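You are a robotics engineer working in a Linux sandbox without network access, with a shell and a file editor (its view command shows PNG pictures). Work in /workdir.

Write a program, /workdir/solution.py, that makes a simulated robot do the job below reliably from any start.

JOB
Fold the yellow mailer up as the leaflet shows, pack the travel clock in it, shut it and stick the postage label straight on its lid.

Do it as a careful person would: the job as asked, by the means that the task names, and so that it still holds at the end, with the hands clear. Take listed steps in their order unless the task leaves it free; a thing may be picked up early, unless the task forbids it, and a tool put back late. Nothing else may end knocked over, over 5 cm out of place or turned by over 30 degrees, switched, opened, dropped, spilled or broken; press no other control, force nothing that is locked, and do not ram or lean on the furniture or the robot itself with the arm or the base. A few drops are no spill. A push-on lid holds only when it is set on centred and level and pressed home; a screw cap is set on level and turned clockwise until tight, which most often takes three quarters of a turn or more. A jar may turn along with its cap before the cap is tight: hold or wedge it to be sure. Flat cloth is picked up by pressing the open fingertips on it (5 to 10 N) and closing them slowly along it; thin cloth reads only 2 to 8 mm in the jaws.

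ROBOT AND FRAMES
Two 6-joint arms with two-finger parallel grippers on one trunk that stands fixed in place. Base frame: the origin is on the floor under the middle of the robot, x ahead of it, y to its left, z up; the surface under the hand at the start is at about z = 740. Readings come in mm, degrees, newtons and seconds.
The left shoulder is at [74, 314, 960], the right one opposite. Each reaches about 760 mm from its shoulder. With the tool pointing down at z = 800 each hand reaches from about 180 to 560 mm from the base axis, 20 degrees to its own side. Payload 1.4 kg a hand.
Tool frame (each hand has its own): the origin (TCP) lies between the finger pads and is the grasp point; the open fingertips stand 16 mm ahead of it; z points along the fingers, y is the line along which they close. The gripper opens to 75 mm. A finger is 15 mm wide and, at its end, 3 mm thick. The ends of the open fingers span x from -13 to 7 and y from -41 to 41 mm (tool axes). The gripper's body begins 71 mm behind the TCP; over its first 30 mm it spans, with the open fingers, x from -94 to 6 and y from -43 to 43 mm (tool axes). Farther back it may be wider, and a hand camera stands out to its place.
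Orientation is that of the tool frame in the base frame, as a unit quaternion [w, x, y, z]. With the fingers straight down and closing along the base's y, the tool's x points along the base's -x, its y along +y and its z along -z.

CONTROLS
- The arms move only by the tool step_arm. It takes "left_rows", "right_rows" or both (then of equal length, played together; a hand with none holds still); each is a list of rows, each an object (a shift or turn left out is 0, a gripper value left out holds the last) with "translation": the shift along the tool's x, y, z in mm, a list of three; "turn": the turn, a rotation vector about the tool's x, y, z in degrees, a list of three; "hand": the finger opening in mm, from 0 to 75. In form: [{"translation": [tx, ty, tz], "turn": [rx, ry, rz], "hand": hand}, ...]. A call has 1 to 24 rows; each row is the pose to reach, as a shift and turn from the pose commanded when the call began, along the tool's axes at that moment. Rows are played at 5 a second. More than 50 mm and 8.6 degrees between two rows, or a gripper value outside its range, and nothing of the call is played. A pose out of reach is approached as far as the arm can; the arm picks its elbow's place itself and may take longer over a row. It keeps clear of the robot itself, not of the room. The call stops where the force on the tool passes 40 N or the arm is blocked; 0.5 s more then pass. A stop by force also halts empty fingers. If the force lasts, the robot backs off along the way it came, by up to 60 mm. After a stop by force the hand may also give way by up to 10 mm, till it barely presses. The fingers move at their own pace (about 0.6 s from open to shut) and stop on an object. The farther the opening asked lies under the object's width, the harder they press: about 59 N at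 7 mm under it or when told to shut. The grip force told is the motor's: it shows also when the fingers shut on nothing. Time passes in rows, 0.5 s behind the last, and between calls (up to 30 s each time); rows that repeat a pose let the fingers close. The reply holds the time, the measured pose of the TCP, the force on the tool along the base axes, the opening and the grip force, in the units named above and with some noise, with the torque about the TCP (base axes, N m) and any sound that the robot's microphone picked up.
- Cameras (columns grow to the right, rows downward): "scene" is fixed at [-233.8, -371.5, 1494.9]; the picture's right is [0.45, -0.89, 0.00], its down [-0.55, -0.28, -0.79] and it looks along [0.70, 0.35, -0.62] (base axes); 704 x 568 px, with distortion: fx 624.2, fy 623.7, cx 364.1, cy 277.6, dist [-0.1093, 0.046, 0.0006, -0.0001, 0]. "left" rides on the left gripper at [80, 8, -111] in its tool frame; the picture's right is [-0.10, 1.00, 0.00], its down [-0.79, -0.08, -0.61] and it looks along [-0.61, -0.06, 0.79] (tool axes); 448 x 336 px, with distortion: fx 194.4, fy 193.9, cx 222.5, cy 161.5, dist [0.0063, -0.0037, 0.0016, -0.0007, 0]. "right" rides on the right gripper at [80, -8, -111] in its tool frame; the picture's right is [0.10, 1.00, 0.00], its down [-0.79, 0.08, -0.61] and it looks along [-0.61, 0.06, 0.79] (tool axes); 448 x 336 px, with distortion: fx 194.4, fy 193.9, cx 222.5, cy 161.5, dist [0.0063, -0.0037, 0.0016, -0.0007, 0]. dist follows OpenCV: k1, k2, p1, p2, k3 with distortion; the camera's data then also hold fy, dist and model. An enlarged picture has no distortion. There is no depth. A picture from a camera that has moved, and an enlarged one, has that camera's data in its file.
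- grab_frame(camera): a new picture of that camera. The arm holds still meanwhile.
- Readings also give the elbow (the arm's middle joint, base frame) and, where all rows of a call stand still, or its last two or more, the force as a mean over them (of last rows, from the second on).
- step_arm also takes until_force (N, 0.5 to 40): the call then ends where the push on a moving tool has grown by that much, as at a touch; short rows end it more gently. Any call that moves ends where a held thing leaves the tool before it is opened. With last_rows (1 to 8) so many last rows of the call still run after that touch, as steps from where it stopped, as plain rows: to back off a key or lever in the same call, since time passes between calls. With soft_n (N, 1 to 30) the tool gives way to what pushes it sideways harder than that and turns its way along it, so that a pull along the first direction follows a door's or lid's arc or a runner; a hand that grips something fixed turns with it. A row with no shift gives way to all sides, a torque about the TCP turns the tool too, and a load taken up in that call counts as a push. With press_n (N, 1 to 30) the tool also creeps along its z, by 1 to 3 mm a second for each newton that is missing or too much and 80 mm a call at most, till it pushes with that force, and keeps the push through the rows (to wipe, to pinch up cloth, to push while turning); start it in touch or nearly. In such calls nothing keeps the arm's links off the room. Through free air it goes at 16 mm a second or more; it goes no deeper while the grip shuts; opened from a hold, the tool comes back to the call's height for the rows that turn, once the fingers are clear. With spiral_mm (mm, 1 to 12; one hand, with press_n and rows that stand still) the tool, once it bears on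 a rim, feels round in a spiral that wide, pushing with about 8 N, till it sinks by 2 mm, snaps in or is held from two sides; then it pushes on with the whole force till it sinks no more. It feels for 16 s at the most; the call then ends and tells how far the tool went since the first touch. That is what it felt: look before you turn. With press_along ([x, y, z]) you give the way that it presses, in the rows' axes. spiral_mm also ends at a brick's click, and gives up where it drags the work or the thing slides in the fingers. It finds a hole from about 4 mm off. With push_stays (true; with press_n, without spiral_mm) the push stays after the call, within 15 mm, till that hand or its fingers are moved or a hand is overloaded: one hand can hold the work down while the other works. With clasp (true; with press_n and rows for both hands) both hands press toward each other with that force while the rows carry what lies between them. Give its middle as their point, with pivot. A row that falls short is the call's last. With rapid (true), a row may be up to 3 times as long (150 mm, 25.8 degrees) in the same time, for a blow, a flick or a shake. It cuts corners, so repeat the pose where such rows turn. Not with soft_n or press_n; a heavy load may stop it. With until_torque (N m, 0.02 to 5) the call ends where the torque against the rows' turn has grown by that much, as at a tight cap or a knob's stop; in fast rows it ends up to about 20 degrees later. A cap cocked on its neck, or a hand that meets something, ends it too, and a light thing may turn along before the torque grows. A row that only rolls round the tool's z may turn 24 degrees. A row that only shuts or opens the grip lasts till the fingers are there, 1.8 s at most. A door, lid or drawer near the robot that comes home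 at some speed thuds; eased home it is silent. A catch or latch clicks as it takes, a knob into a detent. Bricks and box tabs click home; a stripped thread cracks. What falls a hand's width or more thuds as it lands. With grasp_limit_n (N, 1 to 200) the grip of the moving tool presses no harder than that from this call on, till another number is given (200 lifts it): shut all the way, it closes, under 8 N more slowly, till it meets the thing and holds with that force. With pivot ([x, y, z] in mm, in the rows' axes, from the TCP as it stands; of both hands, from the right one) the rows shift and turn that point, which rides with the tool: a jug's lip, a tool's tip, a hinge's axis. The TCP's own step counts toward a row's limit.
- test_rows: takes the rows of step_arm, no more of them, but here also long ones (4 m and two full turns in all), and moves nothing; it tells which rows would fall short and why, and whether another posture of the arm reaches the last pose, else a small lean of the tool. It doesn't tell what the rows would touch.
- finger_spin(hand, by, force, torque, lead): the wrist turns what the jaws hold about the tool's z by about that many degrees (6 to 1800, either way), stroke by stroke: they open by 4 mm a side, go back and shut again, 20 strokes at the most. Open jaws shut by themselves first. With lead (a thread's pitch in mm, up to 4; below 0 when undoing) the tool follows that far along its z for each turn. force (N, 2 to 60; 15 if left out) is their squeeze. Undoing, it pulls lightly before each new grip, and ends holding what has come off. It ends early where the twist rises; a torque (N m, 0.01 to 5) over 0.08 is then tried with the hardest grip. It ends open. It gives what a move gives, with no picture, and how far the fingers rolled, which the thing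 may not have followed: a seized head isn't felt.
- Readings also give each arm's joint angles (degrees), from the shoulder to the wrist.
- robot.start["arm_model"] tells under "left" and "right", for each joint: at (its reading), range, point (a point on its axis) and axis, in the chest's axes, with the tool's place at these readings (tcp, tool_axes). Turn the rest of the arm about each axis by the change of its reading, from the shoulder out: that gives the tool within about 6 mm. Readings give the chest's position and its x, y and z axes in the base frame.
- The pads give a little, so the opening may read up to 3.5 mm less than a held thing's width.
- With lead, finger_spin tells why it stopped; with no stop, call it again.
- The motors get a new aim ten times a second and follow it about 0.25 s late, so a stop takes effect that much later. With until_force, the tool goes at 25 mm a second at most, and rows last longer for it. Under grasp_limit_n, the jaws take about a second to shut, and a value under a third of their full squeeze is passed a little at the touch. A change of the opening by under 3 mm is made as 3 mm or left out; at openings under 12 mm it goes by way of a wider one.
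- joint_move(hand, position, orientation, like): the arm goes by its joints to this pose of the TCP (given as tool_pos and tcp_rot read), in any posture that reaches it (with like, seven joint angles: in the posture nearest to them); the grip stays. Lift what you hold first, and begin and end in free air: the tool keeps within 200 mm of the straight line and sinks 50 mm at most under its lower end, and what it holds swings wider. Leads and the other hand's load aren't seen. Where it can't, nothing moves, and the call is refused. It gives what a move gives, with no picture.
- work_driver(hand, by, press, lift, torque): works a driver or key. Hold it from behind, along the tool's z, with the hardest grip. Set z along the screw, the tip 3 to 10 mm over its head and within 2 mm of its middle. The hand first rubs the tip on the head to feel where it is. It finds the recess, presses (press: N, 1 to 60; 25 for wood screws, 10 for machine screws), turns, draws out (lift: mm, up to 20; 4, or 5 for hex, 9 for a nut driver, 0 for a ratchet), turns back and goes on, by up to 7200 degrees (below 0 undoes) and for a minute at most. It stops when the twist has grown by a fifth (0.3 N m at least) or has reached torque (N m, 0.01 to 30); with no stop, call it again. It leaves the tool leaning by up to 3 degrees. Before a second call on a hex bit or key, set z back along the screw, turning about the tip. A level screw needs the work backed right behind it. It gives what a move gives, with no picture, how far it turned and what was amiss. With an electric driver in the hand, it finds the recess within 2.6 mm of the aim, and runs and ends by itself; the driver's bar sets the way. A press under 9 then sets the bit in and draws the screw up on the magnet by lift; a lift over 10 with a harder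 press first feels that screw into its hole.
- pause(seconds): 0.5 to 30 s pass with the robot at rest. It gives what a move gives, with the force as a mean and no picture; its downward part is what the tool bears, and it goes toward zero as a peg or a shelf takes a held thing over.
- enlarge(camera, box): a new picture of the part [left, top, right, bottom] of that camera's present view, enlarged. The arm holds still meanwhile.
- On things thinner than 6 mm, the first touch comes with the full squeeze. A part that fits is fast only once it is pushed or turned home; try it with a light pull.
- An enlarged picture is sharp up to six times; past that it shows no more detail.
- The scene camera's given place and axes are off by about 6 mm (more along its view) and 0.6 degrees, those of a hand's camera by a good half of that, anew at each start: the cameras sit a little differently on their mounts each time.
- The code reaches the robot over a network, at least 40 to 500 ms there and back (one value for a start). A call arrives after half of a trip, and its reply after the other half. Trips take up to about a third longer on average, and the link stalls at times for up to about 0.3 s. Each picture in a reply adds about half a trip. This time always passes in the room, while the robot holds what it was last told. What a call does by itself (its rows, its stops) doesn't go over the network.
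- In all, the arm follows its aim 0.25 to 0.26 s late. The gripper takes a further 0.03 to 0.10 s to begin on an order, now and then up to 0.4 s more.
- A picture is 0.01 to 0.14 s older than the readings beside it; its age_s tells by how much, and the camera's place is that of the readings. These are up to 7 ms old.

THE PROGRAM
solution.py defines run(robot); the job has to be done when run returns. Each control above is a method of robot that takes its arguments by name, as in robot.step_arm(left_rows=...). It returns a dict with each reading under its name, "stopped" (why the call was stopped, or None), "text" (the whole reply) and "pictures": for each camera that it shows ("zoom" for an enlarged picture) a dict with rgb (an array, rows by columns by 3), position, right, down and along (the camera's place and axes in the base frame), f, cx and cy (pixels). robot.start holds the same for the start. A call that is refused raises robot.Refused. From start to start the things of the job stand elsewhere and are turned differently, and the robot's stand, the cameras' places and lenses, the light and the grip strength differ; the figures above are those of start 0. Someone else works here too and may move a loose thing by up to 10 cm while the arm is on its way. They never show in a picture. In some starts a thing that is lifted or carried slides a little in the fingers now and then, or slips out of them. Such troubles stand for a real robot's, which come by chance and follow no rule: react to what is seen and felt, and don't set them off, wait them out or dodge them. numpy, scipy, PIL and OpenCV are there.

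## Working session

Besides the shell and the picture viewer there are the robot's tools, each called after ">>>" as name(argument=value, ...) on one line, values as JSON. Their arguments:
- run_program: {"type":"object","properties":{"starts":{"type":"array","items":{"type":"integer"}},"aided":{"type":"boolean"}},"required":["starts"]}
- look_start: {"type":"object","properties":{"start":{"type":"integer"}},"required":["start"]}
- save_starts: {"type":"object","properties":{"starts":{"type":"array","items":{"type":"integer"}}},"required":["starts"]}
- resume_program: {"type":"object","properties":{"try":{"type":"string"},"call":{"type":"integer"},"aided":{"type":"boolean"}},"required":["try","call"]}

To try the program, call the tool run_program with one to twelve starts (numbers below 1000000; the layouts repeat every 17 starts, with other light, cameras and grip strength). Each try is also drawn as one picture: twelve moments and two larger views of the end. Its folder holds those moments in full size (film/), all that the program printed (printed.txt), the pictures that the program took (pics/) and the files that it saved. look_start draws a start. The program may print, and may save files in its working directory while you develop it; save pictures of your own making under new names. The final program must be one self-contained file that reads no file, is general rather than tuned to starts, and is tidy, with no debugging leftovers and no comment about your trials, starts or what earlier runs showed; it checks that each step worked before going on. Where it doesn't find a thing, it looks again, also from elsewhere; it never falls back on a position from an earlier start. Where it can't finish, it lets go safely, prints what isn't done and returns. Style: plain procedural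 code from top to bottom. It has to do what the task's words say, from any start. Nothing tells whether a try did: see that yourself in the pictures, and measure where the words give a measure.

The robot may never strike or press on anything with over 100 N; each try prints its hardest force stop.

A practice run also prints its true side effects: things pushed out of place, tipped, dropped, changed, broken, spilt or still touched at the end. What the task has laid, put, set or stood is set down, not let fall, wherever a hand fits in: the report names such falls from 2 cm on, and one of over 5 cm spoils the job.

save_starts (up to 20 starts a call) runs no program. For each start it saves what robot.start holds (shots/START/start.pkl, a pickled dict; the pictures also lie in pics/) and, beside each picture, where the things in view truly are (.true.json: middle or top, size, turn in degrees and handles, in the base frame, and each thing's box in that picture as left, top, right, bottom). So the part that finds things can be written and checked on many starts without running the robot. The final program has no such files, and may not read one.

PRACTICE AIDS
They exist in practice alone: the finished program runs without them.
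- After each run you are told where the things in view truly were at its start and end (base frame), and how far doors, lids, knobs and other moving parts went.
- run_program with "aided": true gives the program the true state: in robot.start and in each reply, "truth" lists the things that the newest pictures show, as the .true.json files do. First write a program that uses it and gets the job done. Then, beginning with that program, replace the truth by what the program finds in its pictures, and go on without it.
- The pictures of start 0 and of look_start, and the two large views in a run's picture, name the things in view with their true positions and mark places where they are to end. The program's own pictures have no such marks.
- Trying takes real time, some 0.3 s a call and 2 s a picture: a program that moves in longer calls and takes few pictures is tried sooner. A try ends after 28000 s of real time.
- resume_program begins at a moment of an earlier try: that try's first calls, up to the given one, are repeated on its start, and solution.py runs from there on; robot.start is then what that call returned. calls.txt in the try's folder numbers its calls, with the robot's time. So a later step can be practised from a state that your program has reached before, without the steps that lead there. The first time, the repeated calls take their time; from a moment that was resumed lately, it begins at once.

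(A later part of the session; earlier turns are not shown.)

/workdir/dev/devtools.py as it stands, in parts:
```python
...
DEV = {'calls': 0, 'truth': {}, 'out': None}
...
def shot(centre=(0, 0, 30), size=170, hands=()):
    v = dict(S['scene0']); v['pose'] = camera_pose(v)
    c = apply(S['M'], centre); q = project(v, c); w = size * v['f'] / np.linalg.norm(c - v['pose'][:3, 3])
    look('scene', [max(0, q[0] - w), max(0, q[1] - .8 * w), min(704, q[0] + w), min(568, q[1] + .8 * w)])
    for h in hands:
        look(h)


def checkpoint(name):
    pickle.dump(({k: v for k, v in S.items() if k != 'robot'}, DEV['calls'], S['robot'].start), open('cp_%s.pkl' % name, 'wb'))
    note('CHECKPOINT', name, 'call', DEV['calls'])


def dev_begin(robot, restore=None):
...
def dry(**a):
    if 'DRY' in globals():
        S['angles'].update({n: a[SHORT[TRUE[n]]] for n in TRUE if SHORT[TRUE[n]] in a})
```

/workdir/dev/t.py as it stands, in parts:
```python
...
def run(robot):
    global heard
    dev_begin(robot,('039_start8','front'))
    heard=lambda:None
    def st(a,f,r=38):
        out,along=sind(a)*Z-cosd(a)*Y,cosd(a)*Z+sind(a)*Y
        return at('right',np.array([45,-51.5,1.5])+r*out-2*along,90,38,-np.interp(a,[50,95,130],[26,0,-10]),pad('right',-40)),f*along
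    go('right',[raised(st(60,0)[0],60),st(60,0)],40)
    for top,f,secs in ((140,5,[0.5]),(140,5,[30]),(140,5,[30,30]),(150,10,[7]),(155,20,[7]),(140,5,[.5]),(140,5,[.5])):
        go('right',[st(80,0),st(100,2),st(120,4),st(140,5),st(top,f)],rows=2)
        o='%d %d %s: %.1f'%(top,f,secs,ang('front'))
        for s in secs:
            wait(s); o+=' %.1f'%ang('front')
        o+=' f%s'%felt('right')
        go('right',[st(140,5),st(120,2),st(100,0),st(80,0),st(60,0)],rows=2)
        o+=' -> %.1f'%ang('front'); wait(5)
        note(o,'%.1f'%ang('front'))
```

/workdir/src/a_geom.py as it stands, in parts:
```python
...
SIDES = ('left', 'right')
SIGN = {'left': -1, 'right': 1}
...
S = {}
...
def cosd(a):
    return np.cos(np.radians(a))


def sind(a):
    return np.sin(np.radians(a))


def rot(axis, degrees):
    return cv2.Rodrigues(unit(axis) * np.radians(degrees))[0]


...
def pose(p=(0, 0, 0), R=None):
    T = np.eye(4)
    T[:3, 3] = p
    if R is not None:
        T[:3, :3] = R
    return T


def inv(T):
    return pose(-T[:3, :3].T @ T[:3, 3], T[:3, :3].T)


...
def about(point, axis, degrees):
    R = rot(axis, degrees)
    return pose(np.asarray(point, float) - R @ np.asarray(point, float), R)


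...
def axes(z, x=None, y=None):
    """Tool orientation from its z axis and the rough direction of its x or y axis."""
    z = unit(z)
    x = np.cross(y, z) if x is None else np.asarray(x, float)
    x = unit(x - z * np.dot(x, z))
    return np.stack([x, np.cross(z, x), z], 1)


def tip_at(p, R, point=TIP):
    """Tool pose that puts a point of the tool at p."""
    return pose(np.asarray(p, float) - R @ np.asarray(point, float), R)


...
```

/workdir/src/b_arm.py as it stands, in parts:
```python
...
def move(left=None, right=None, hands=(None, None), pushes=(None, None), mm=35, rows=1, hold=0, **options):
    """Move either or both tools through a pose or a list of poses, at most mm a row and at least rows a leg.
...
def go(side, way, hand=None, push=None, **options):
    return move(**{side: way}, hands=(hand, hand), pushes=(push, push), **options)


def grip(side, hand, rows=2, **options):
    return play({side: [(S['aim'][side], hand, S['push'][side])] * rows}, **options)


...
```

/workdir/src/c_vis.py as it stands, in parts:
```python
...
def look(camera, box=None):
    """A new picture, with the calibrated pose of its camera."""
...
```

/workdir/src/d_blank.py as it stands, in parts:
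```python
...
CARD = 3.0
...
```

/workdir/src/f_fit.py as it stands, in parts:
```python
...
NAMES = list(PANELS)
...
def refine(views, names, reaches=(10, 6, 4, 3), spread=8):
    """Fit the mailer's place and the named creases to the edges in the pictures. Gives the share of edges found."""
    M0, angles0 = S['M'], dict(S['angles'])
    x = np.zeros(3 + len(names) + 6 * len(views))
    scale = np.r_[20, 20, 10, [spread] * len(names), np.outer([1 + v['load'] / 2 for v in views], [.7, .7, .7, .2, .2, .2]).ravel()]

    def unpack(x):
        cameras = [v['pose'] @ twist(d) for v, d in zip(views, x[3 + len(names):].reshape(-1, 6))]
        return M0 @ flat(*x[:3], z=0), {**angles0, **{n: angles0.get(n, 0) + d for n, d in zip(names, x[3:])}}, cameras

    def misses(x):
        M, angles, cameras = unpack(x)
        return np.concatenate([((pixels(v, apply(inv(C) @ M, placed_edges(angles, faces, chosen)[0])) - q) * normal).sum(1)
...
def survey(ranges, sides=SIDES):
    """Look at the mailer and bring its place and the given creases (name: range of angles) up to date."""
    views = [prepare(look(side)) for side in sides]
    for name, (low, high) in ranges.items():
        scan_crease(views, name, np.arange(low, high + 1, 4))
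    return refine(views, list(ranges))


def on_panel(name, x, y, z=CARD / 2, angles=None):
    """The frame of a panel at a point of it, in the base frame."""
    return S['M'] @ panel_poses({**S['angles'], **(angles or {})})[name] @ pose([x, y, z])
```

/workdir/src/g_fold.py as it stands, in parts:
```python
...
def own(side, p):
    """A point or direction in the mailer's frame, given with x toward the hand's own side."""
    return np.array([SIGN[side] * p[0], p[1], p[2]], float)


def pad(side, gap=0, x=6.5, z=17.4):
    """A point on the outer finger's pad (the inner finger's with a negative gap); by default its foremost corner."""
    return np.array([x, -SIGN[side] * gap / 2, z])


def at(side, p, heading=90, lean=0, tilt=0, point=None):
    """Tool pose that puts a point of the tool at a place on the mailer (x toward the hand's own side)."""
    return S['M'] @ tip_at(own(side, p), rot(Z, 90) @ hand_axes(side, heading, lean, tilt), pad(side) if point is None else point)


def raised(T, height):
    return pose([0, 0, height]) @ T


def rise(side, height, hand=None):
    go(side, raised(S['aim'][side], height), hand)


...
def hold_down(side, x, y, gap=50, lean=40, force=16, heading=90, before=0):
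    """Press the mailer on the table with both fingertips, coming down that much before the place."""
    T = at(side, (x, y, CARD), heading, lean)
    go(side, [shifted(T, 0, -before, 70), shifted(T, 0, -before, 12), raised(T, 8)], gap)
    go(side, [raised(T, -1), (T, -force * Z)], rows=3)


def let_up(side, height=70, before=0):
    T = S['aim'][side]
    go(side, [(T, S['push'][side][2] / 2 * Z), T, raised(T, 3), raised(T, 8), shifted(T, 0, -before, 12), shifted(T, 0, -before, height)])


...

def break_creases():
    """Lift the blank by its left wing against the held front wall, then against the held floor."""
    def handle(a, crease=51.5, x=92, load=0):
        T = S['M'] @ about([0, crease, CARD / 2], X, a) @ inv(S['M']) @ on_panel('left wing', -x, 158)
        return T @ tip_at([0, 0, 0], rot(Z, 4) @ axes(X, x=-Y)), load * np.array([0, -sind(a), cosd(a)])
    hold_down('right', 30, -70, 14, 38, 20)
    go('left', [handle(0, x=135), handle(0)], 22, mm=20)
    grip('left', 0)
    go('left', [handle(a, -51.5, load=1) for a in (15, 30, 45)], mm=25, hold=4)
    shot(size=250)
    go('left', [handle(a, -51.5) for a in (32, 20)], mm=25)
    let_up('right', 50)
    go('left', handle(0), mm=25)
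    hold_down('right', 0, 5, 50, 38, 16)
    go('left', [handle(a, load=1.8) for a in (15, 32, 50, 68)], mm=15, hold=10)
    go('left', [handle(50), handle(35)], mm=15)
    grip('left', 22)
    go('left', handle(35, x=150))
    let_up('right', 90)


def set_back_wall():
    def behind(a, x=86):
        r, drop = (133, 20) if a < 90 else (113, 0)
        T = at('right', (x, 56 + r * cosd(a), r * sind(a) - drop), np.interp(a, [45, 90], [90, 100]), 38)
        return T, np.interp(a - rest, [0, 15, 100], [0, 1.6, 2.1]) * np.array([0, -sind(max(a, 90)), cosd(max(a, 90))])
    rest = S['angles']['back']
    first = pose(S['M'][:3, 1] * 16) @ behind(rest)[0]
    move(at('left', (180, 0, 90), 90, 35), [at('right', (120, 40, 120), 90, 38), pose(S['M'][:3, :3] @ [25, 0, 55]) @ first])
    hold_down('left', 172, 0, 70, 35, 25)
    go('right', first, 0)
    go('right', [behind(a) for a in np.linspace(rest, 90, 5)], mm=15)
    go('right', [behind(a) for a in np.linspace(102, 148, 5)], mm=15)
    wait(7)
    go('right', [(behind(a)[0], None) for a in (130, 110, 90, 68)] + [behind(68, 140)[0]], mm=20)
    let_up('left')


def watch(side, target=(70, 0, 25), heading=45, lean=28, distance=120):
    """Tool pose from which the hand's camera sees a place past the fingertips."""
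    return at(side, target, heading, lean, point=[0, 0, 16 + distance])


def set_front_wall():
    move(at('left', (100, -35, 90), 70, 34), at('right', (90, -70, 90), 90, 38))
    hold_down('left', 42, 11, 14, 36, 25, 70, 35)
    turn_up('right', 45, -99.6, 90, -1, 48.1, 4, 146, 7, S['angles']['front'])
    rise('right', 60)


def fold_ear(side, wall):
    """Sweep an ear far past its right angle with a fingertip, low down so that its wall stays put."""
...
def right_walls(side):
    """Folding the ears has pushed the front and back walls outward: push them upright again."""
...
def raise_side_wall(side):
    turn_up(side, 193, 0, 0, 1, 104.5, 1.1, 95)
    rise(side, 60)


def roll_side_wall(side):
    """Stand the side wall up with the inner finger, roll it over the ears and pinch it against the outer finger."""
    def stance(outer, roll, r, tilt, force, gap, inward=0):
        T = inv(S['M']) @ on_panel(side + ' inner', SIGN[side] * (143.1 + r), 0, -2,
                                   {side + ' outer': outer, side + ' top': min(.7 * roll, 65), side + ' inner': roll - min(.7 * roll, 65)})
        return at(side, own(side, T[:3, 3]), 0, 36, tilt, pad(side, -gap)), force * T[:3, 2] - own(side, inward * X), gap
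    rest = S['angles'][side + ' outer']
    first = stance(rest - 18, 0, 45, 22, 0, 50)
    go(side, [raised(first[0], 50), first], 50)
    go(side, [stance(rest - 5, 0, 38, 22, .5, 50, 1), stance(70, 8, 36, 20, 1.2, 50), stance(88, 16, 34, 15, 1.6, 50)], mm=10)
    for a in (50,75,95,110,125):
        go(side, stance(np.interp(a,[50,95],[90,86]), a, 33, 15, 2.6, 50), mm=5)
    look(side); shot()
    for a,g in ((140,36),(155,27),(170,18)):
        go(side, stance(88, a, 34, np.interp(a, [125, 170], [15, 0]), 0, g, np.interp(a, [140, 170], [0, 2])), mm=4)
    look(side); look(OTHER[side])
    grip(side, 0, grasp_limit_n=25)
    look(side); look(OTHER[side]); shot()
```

View /workdir/pics/m.png

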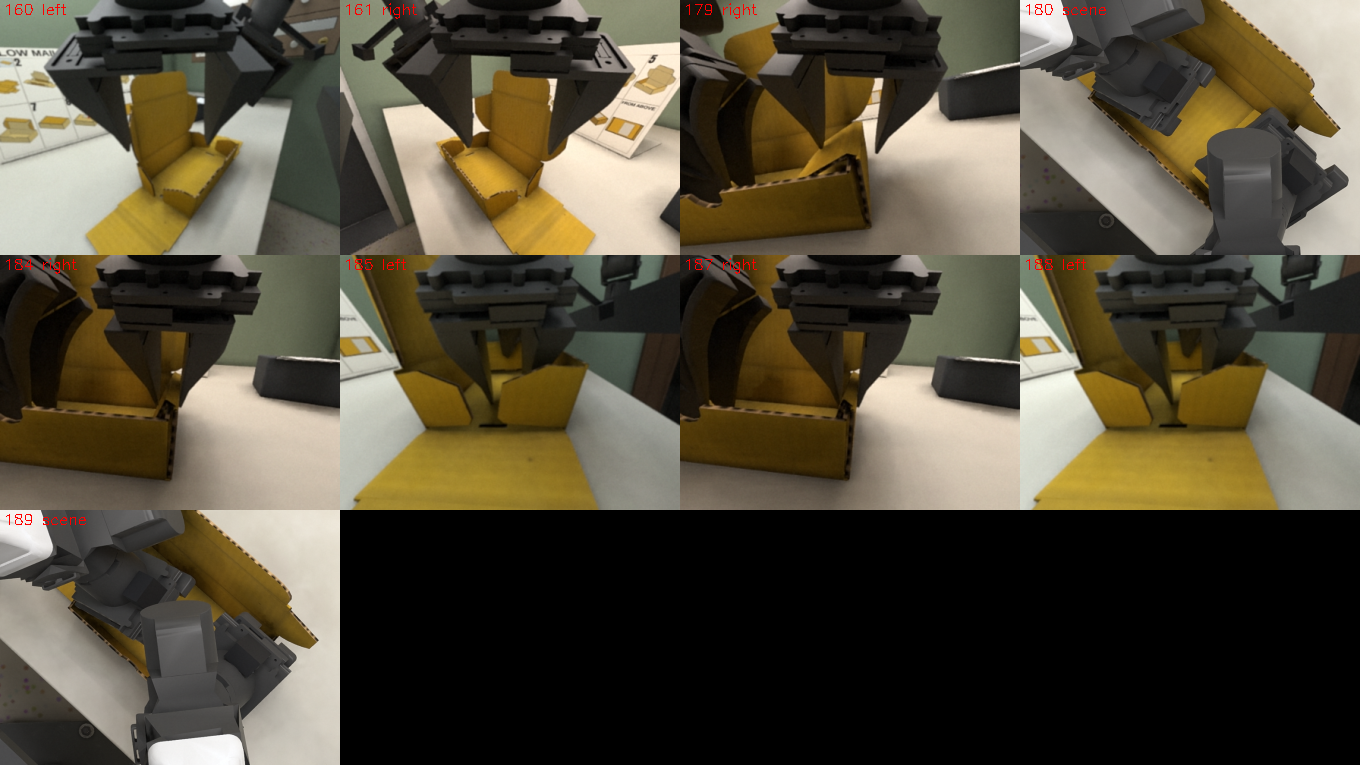

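```bash
cd /workdir && python3 - <<'E'
s=open('src/g_fold.py').read()
a=s.index('def roll_side_wall')
s=s[:a]+'''def rolling(side, outer, roll, r, tilt, force, gap, inward=0):
    """The hand with its inner fingertip on the inner wall, at these angles of the outer wall and of the roll."""
    top = min(.7 * roll, 70)
    T = inv(S['M']) @ on_panel(side + ' inner', SIGN[side] * (143.1 + r), 0, -2,
                               {side + ' outer': outer, side + ' top': top, side + ' inner': roll - top})
    return at(side, own(side, T[:3, 3]), 0, 36, tilt, pad(side, -gap)), force * T[:3, 2] - own(side, inward * X), gap


def roll_side_wall(side):
    """Stand the side wall up with the inner finger and roll it over the ears."""
    rest = S['angles'][side + ' outer']
    first = rolling(side, rest - 18, 0, 56, 22, 0, 50)
    go(side, [raised(first[0], 50), first], 50)
    go(side, [rolling(side, *p) for p in ((rest - 5, 0, 38, 22, .5, 50, 1), (70, 8, 36, 20, 1.1, 50), (86, 16, 34, 15, 1.3, 50))], mm=10)
    go(side, [rolling(side, 86, a, 33, 15, f, 50) for a, f in ((50, 1.8), (75, 2.1), (95, 2.4), (110, 2.6), (125, 2.6))]
       + [rolling(side, 88, 135, 34, 10, 1, 40)], mm=5)


def draw_walls(side):
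    """Bear on this side's two ears and draw them together, which stands the front and back walls upright."""
    def stance(z, force, gap):
        return at(side, (92, 0, z), 90, 55, 0, [7.5, 0, 2]), -force * Z, gap
    go(side, [stance(80, 0, 46), stance(52, 0, 46)])
    look(side)
    for p in ((46, 6, 46), (43.5, 7, 39), (41, 8, 32), (38, 8, 25), (36, 8, 18)):
        go(side, stance(*p), rows=2)
    look(side)


def lock_side_wall(side):
    for a,g in ((150,30),(162,23),(172,16)):
        go(side, rolling(side, 89, a, 32, np.interp(a, [135, 170], [10, 0]), 0, g, 1), mm=4)
    look(side)
    grip(side, 0, grasp_limit_n=25)
    look(side); shot()


'''
open('src/g_fold.py','w').write(s)
E
cat > dev/x.py <<'E'
def run(robot):
    dev_begin(robot,('043_start8','side'))
    DEV['strict']=1
    DEV['point']={'right':pad('right',0),'left':[7.5,0,2]}
    roll_side_wall('right')
    checkpoint('roll')
    let_up('left',55)
    draw_walls('left')
    checkpoint('drawn')
    lock_side_wall('right')
    checkpoint('pinch')
    let_up('left',40)
    grip('right',40)
    rise('right',60)
    look('right')
E
./dry x | grep -E 'slab|hands|short|lw|table' ; ./mk x
```

```text
run:8 draw_walls:228 !l:lw=-6
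run:8 draw_walls:231 !l:lfe=-1 !l:lw=-6
run:8 draw_walls:231 !l:lfe=-1 !l:lw=-6 !l:lbe=1
run:8 draw_walls:231 !l:lfe=-0 !l:lw=-6
run:8 draw_walls:231 !l:lfe=-1 !l:lw=-5
run:8 draw_walls:231 !l:lfe=-1 !l:lbe=0 !l:lw=-2
run:12 let_up:44 !l:lfe=-1 !l:lbe=0 !l:lw=-2
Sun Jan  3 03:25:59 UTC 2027
```

```bash
cd /workdir && python3 - <<'E'
s=open('src/g_fold.py').read()
a=s.index('def break_creases'); b=s.index('def set_back_wall')
s=s[:a]+'''def break_creases():
    """Lift the blank by its left wing against the held front wall, then against the held floor; bend the wing back."""
    def handle(a, crease=51.5, x=92, load=0, wing=S['angles']['left wing']):
        T = S['M'] @ about([0, crease, CARD / 2], X, a) @ inv(S['M']) @ on_panel('left wing', -x, 158, angles={'left wing': wing})
        return T @ tip_at([0, 0, 0], rot(Z, 4) @ axes(X, x=-Y)), load * np.array([0, -sind(a), cosd(a)])
    hold_down('right', 30, -70, 14, 38, 20)
    go('left', [handle(0, x=135), handle(0)], 22, mm=20)
    grip('left', 0)
    go('left', [handle(a, -51.5, load=1) for a in (15, 30, 47, 47, 47)] + [handle(a, -51.5) for a in (32, 20)], mm=25)
    let_up('right', 50)
    go('left', handle(0), mm=25)
    hold_down('right', 0, 5, 50, 38, 16)
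    go('left', [handle(a, load=1.8) for a in (15, 32, 50, 68)], mm=15, hold=5)
    go('left', [handle(50, load=.7, wing=w) for w in (40, 20, 0, -20)], hold=5)
    go('left', [handle(45, wing=-5), handle(33, wing=5)], mm=15)
    grip('left', 22)
    go('left', handle(33, x=140, wing=5))
    move(at('left', (180, 40, 110), 90, 45))
    let_up('right', 90)


'''+s[b:]
s=s.replace("at(side, (92, 0, z), 90, 55, 0, [7.5, 0, 2])","at(side, (92, 0, z), 90, 50, 0, [7.5, 0, 3])")
open('src/g_fold.py','w').write(s)
s=open('src/f_fit.py').read()
s=s.replace("scale = np.r_[20, 20, 10, [spread]","held = any(S['push'][side][2] < -5 for side in SIDES)\n    scale = np.r_[[.3, .3, .1] if held else [20, 20, 10], [spread]")
s=s.replace("    return refine(views, list(ranges))","    return refine(views, [name for name in NAMES if name in S['angles']])")
open('src/f_fit.py','w').write(s)
E
cat > dev/x.py <<'E'
def ear(side,w):
    fold_ear(side,w); dry(**{side[0]+w[0]+'e':77})
    go(side,watch(side,(95,0,25),60),75)
    survey({side+' '+w+' ear':(0,100)},[side])
    if S['angles'][side+' '+w+' ear']<55: raise SystemExit
def both(r={}):
    move(watch('left'),watch('right'),hands=(75,75))
    survey(r)
def run(robot):
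    dev_begin(robot,('036_start8','wing'))
    DEV['strict']=1
    break_creases(); dry(B=30,F=20,lw=5)
    survey({'back':(0,80),'front':(0,60),'lid':(-8,20),'left wing':(-10,50)})
    checkpoint('lid')
    set_back_wall(); dry(B=80,L=7)
    both({'back':(50,96),'lid':(-8,20),'right wing':(-8,20)})
    checkpoint('back')
    set_front_wall(); dry(F=80)
    let_up('left',70,30)
    both({'front':(0,96)})
    checkpoint('front')
    go('left',watch('left',(95,0,25),60))
    hold_down('right',45,-12,30,32,20,80,10)
    ear('left','front'); ear('left','back')
    let_up('right')
    go('right',watch('right',(95,0,25),60))
    hold_down('left',45,-12,30,32,20,80,10)
    ear('right','front'); ear('right','back')
    checkpoint('ears')
    raise_side_wall('right'); dry(ro=45)
    go('right',watch('right',(120,0,35),30),75)
    survey({'right outer':(0,90)},['right'])
    right_walls('right')
    checkpoint('side')
    DEV['point']={'right':pad('right',0),'left':[7.5,0,3]}
    roll_side_wall('right')
    checkpoint('roll')
    let_up('left',55)
    draw_walls('left')
    checkpoint('drawn')
    lock_side_wall('right')
    checkpoint('pinch')
    let_up('left',40)
    grip('right',40)
    rise('right',60)
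    look('right')
E
./dry x | grep -E 'slab|hands|short|lw|table|:T|:L' ; ./mk x
```

```text
run:12 break_creases:132 grip:198 !l:lw=-0
run:12 break_creases:135 !l:lw=-0
run:12 break_creases:138 !ltable=-53 !lshort=-29
run:12 break_creases:139 !lshort=-23 !ltable=-46
run:12 break_creases:140 grip:198 !lshort=-3 !ltable=-9
run:12 break_creases:141 !lshort=-3 !ltable=-8
run:12 break_creases:142 !lshort=-2 !ltable=0
run:15 set_back_wall:156 !r:L=0 !r:rw=-3
run:18 set_front_wall:170 hold_down:38 !l:L=1
run:18 set_front_wall:170 hold_down:39 !l:L=1 !l:floor=1
run:18 set_front_wall:171 turn_up:78 !r:F=-1 !r:L=-2 !r:T=-2
run:19 let_up:44 !l:floor=1 !l:L=1
run:33 right_walls:198 !r:T=-1
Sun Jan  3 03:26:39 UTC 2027
```

```bash
cd /workdir && python3 - <<'E'
s=open('src/g_fold.py').read()
a=s.index('def break_creases'); b=s.index('def set_back_wall')
s=s[:a]+'''def break_creases():
    """Lift the blank by its left wing against the held front wall, then against the held floor."""
    def handle(a, crease=51.5, x=92, load=0):
        T = S['M'] @ about([0, crease, CARD / 2], X, a) @ inv(S['M']) @ on_panel('left wing', -x, 158)
        return T @ tip_at([0, 0, 0], rot(Z, 4) @ axes(X, x=-Y)), load * np.array([0, -sind(a), cosd(a)])
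    hold_down('right', 30, -70, 14, 38, 20)
    go('left', [handle(0, x=135), handle(0)], 22, mm=20)
    grip('left', 0)
    go('left', [handle(a, -51.5, load=1) for a in (15, 30, 47, 47, 47)] + [handle(a, -51.5) for a in (32, 20)], mm=25)
    let_up('right', 50)
    go('left', handle(0), mm=25)
    hold_down('right', 0, 5, 50, 38, 16)
    go('left', [handle(a, load=1.8) for a in (15, 32, 50, 68)], mm=15, hold=10)
    go('left', [handle(50), handle(33)], mm=15)
    grip('left', 22)
    go('left', handle(33, x=150))
    let_up('right', 90)


def twist_wing(side, angle, rest):
    """Take a wing of the upright lid by its faces and turn it to an angle, then back to where it will rest."""
    def handle(a, r=27):
        T = on_panel(name, SIGN[side] * (76.6 + r), 163, angles={name: a})
        return T @ pose(R=axes(own(side, (-1, -1, 0)), x=own(side, (1, -1, 0))))
    name = side + ' wing'
    now = S['angles'].get(name, 0)
    go(side, [raised(handle(now, 75), 15), handle(now)], 36)
    grip(side, 0)
    go(side, [handle(a) for a in np.linspace(now, angle, 9)[1:]], hold=8)
    go(side, [handle(a) for a in np.linspace(angle, rest, 4)[1:]])
    grip(side, 30)
    go(side, raised(handle(rest, 75), 15))


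'''+s[b:]
open('src/g_fold.py','w').write(s)
s=open('dev/x.py').read()
a=s.index("    dev_begin"); b=s.index("    let_up('left',70,30)")
s=s[:a]+"    dev_begin(robot,('039_start8','front'))\n    DEV['strict']=1\n"+s[b:]
s=s.replace("    ear('left','front');","    twist_wing('left',-25,5); dry(lw=5)\n    go('left',watch('left',(95,30,60),45),75); survey({'left wing':(-20,60)},['left'])\n    ear('left','front');")
open('dev/x.py','w').write(s)
E
./dry x | grep -E 'slab|hands|short|lw|table|:T|:L' ; ./mk x
```

```text
run:12 let_up:44 !l:floor=1 !l:L=1 !l:lw=-1
run:17 twist_wing:152 grip:198 !l:lw=-0
run:17 twist_wing:153 !l:lw=-4
run:17 twist_wing:155 grip:198 !l:lw=-3
run:28 right_walls:211 !r:T=-1
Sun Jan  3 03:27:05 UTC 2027
```

>>> resume_program(try="039_start8", call=119, aided=true)

```text
start 8: the program ran to its end; ended at 230 s after 20 calls; force stops 0; side effects: lp mailer is still touched; picture: runs/044_start8/film.png
truly, at the start (base frame, mm): yellow mailer middle [394.0, 2.0, 741.0], turned -104.0 degrees; travel clock middle [454.0, 381.0, 752.0], turned -168.0 degrees; yellow mailer inside top [398.0, 1.0, 743.0], turned -104.0 degrees; postage label middle [493.0, -245.0, 815.0], turned -107.0 degrees; yellow mailer right inner wall middle [353.0, -159.0, 741.0], turned to 0.0 degrees (shut 90.0, open 0.0); yellow mailer right wall top middle [360.0, -134.0, 741.0], turned to 0.0 degrees (shut 90.0, open 0.0); yellow mailer right front ear middle [296.0, -84.0, 741.0], turned to -0.0 degrees (shut 90.0, open 0.0); yellow mailer right outer wall middle [367.0, -107.0, 741.0], turned to -0.0 degrees (shut 90.0, open 0.0); yellow mailer right back ear middle [440.0, -120.0, 741.0], turned to 0.0 degrees (shut 90.0, open 0.0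); yellow mailer front wall middle [321.0, 20.0, 741.0], turned to 0.0 degrees (shut 90.0, open 0.0); yellow mailer back wall middle [467.0, -17.0, 741.0], turned to -0.0 degrees (shut 90.0, open 0.0); yellow mailer right lid wing middle [517.0, -126.0, 741.0], turned to 0.0 degrees (shut 90.0, open 0.0); label feeder middle [532.0, -257.0, 777.0], turned -107.0 degrees; yellow mailer lid middle [539.0, -35.0, 741.0], turned to -0.0 degrees (shut 90.0, open 0.0); yellow mailer left front ear middle [348.0, 124.0, 741.0], turned to -0.0 degrees (shut 90.0, open 0.0); yellow mailer left outer wall middle [422.0, 111.0, 741.0], turned to -0.0 degrees (shut 90.0, open 0.0)
truly, at the end (base frame, mm): yellow mailer middle [358.0, 56.0, 741.0], turned -91.0 degrees; travel clock middle [454.0, 381.0, 752.0], turned -168.0 degrees; yellow mailer inside top [362.0, 56.0, 743.0], turned -91.0 degrees; postage label middle [493.0, -245.0, 815.0], turned -107.0 degrees; yellow mailer right outer wall middle [355.0, -56.0, 742.0], turned to 0.0 degrees (shut 90.0, open 0.0); yellow mailer back wall middle [414.0, 55.0, 765.0], turned to 78.6 degrees (shut 90.0, open 0.0); yellow mailer front wall middle [302.0, 57.0, 765.0], turned to 80.4 degrees (shut 90.0, open 0.0); yellow mailer right back ear middle [412.0, -52.0, 764.0], turned to -0.9 degrees (shut 90.0, open 0.0); yellow mailer right front ear middle [300.0, -50.0, 764.0], turned to -1.1 degrees (shut 90.0, open 0.0); yellow mailer right wall top middle [355.0, -84.0, 742.0], turned to 0.2 degrees (shut 90.0, open 0.0); yellow mailer left lid wing middle [424.0, 149.0, 840.0], turned to 4.4 degrees (shut 90.0, open 0.0); yellow mailer lid middle [423.0, 55.0, 838.0], turned to 6.7 degrees (shut 90.0, open 0.0); yellow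 mailer right lid wing middle [420.0, -39.0, 840.0], turned to 1.4 degrees (shut 90.0, open 0.0); yellow mailer right inner wall middle [354.0, -110.0, 742.0], turned to -0.0 degrees (shut 90.0, open 0.0); yellow mailer left front ear middle [305.0, 164.0, 764.0], turned to 0.1 degrees (shut 90.0, open 0.0); yellow mailer left wall top middle [361.0, 196.0, 742.0], turned to -0.1 degrees (shut 90.0, open 0.0)
truly, parts that move: yellow mailer right inner wall turns from 90 (shut) to 0 (open) degrees: 0 at the start, 0 to 0 on the way, -0 at the end; yellow mailer right wall top turns from 90 (shut) to 0 (open) degrees: 0 at the start, 0 to 0.2 on the way, 0.2 at the end; yellow mailer right front ear turns from 90 (shut) to 0 (open) degrees: -0 at the start, -1.1 to -0 on the way, -1.1 at the end; yellow mailer right outer wall turns from 90 (shut) to 0 (open) degrees: -0 at the start, -0 to -0 on the way, 0 at the end; yellow mailer right back ear turns from 90 (shut) to 0 (open) degrees: 0 at the start, -0.9 to 0 on the way, -0.9 at the end; yellow mailer front wall turns from 90 (shut) to 0 (open) degrees: 0 at the start, 0 to 80.4 on the way, 80.4 at the end; yellow mailer back wall turns from 90 (shut) to 0 (open) degrees: -0 at the start, -0 to 79.3 on the way, 78.6 at the end; yellow mailer right lid wing turns from 90 (shut) to 0 (open) degrees: 0 at the start, 0 to 1.5 on the way, 1.4 at the end
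```

```bash
cd /workdir && ./nt | sed -E '/CHECKPOINT roll/,$! s/ [LR]\([^)]*\) e\([^)]*\) f\([^)]*\) o[0-9.]*//g' | grep -v '| *$' ; ./show - all 0-999 5 270
```

```text
runs/044_start8
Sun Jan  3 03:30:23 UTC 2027
#120 t197  M 358 56 741 y-91 t0 | F=80 B=79 L=7 lw=45 
  fit 0.44/666 d(-0.2 13.6 0.6) F=89/ B=96/ L=-11/ lw=43/45 rw=1/2
CHECKPOINT front call 123
#128 t206  | lw=43 
#129 t212  | lw=-23 
#130 t214  | lw=4 
  fit 0.39/140 d(0.0 -0.0 -0.0) F=89/80 B=98/79 L=-13/7 lw=5/4 rw=1/1
#135 t220  | F=75 lfe=-3 
#136 t226  | F=80 lfe=0 
  fit 0.52/147 d(0.1 0.0 0.0) F=89/80 B=98/79 L=-15/7 lfe=0/0 lw=4/4 rw=-2/1
```

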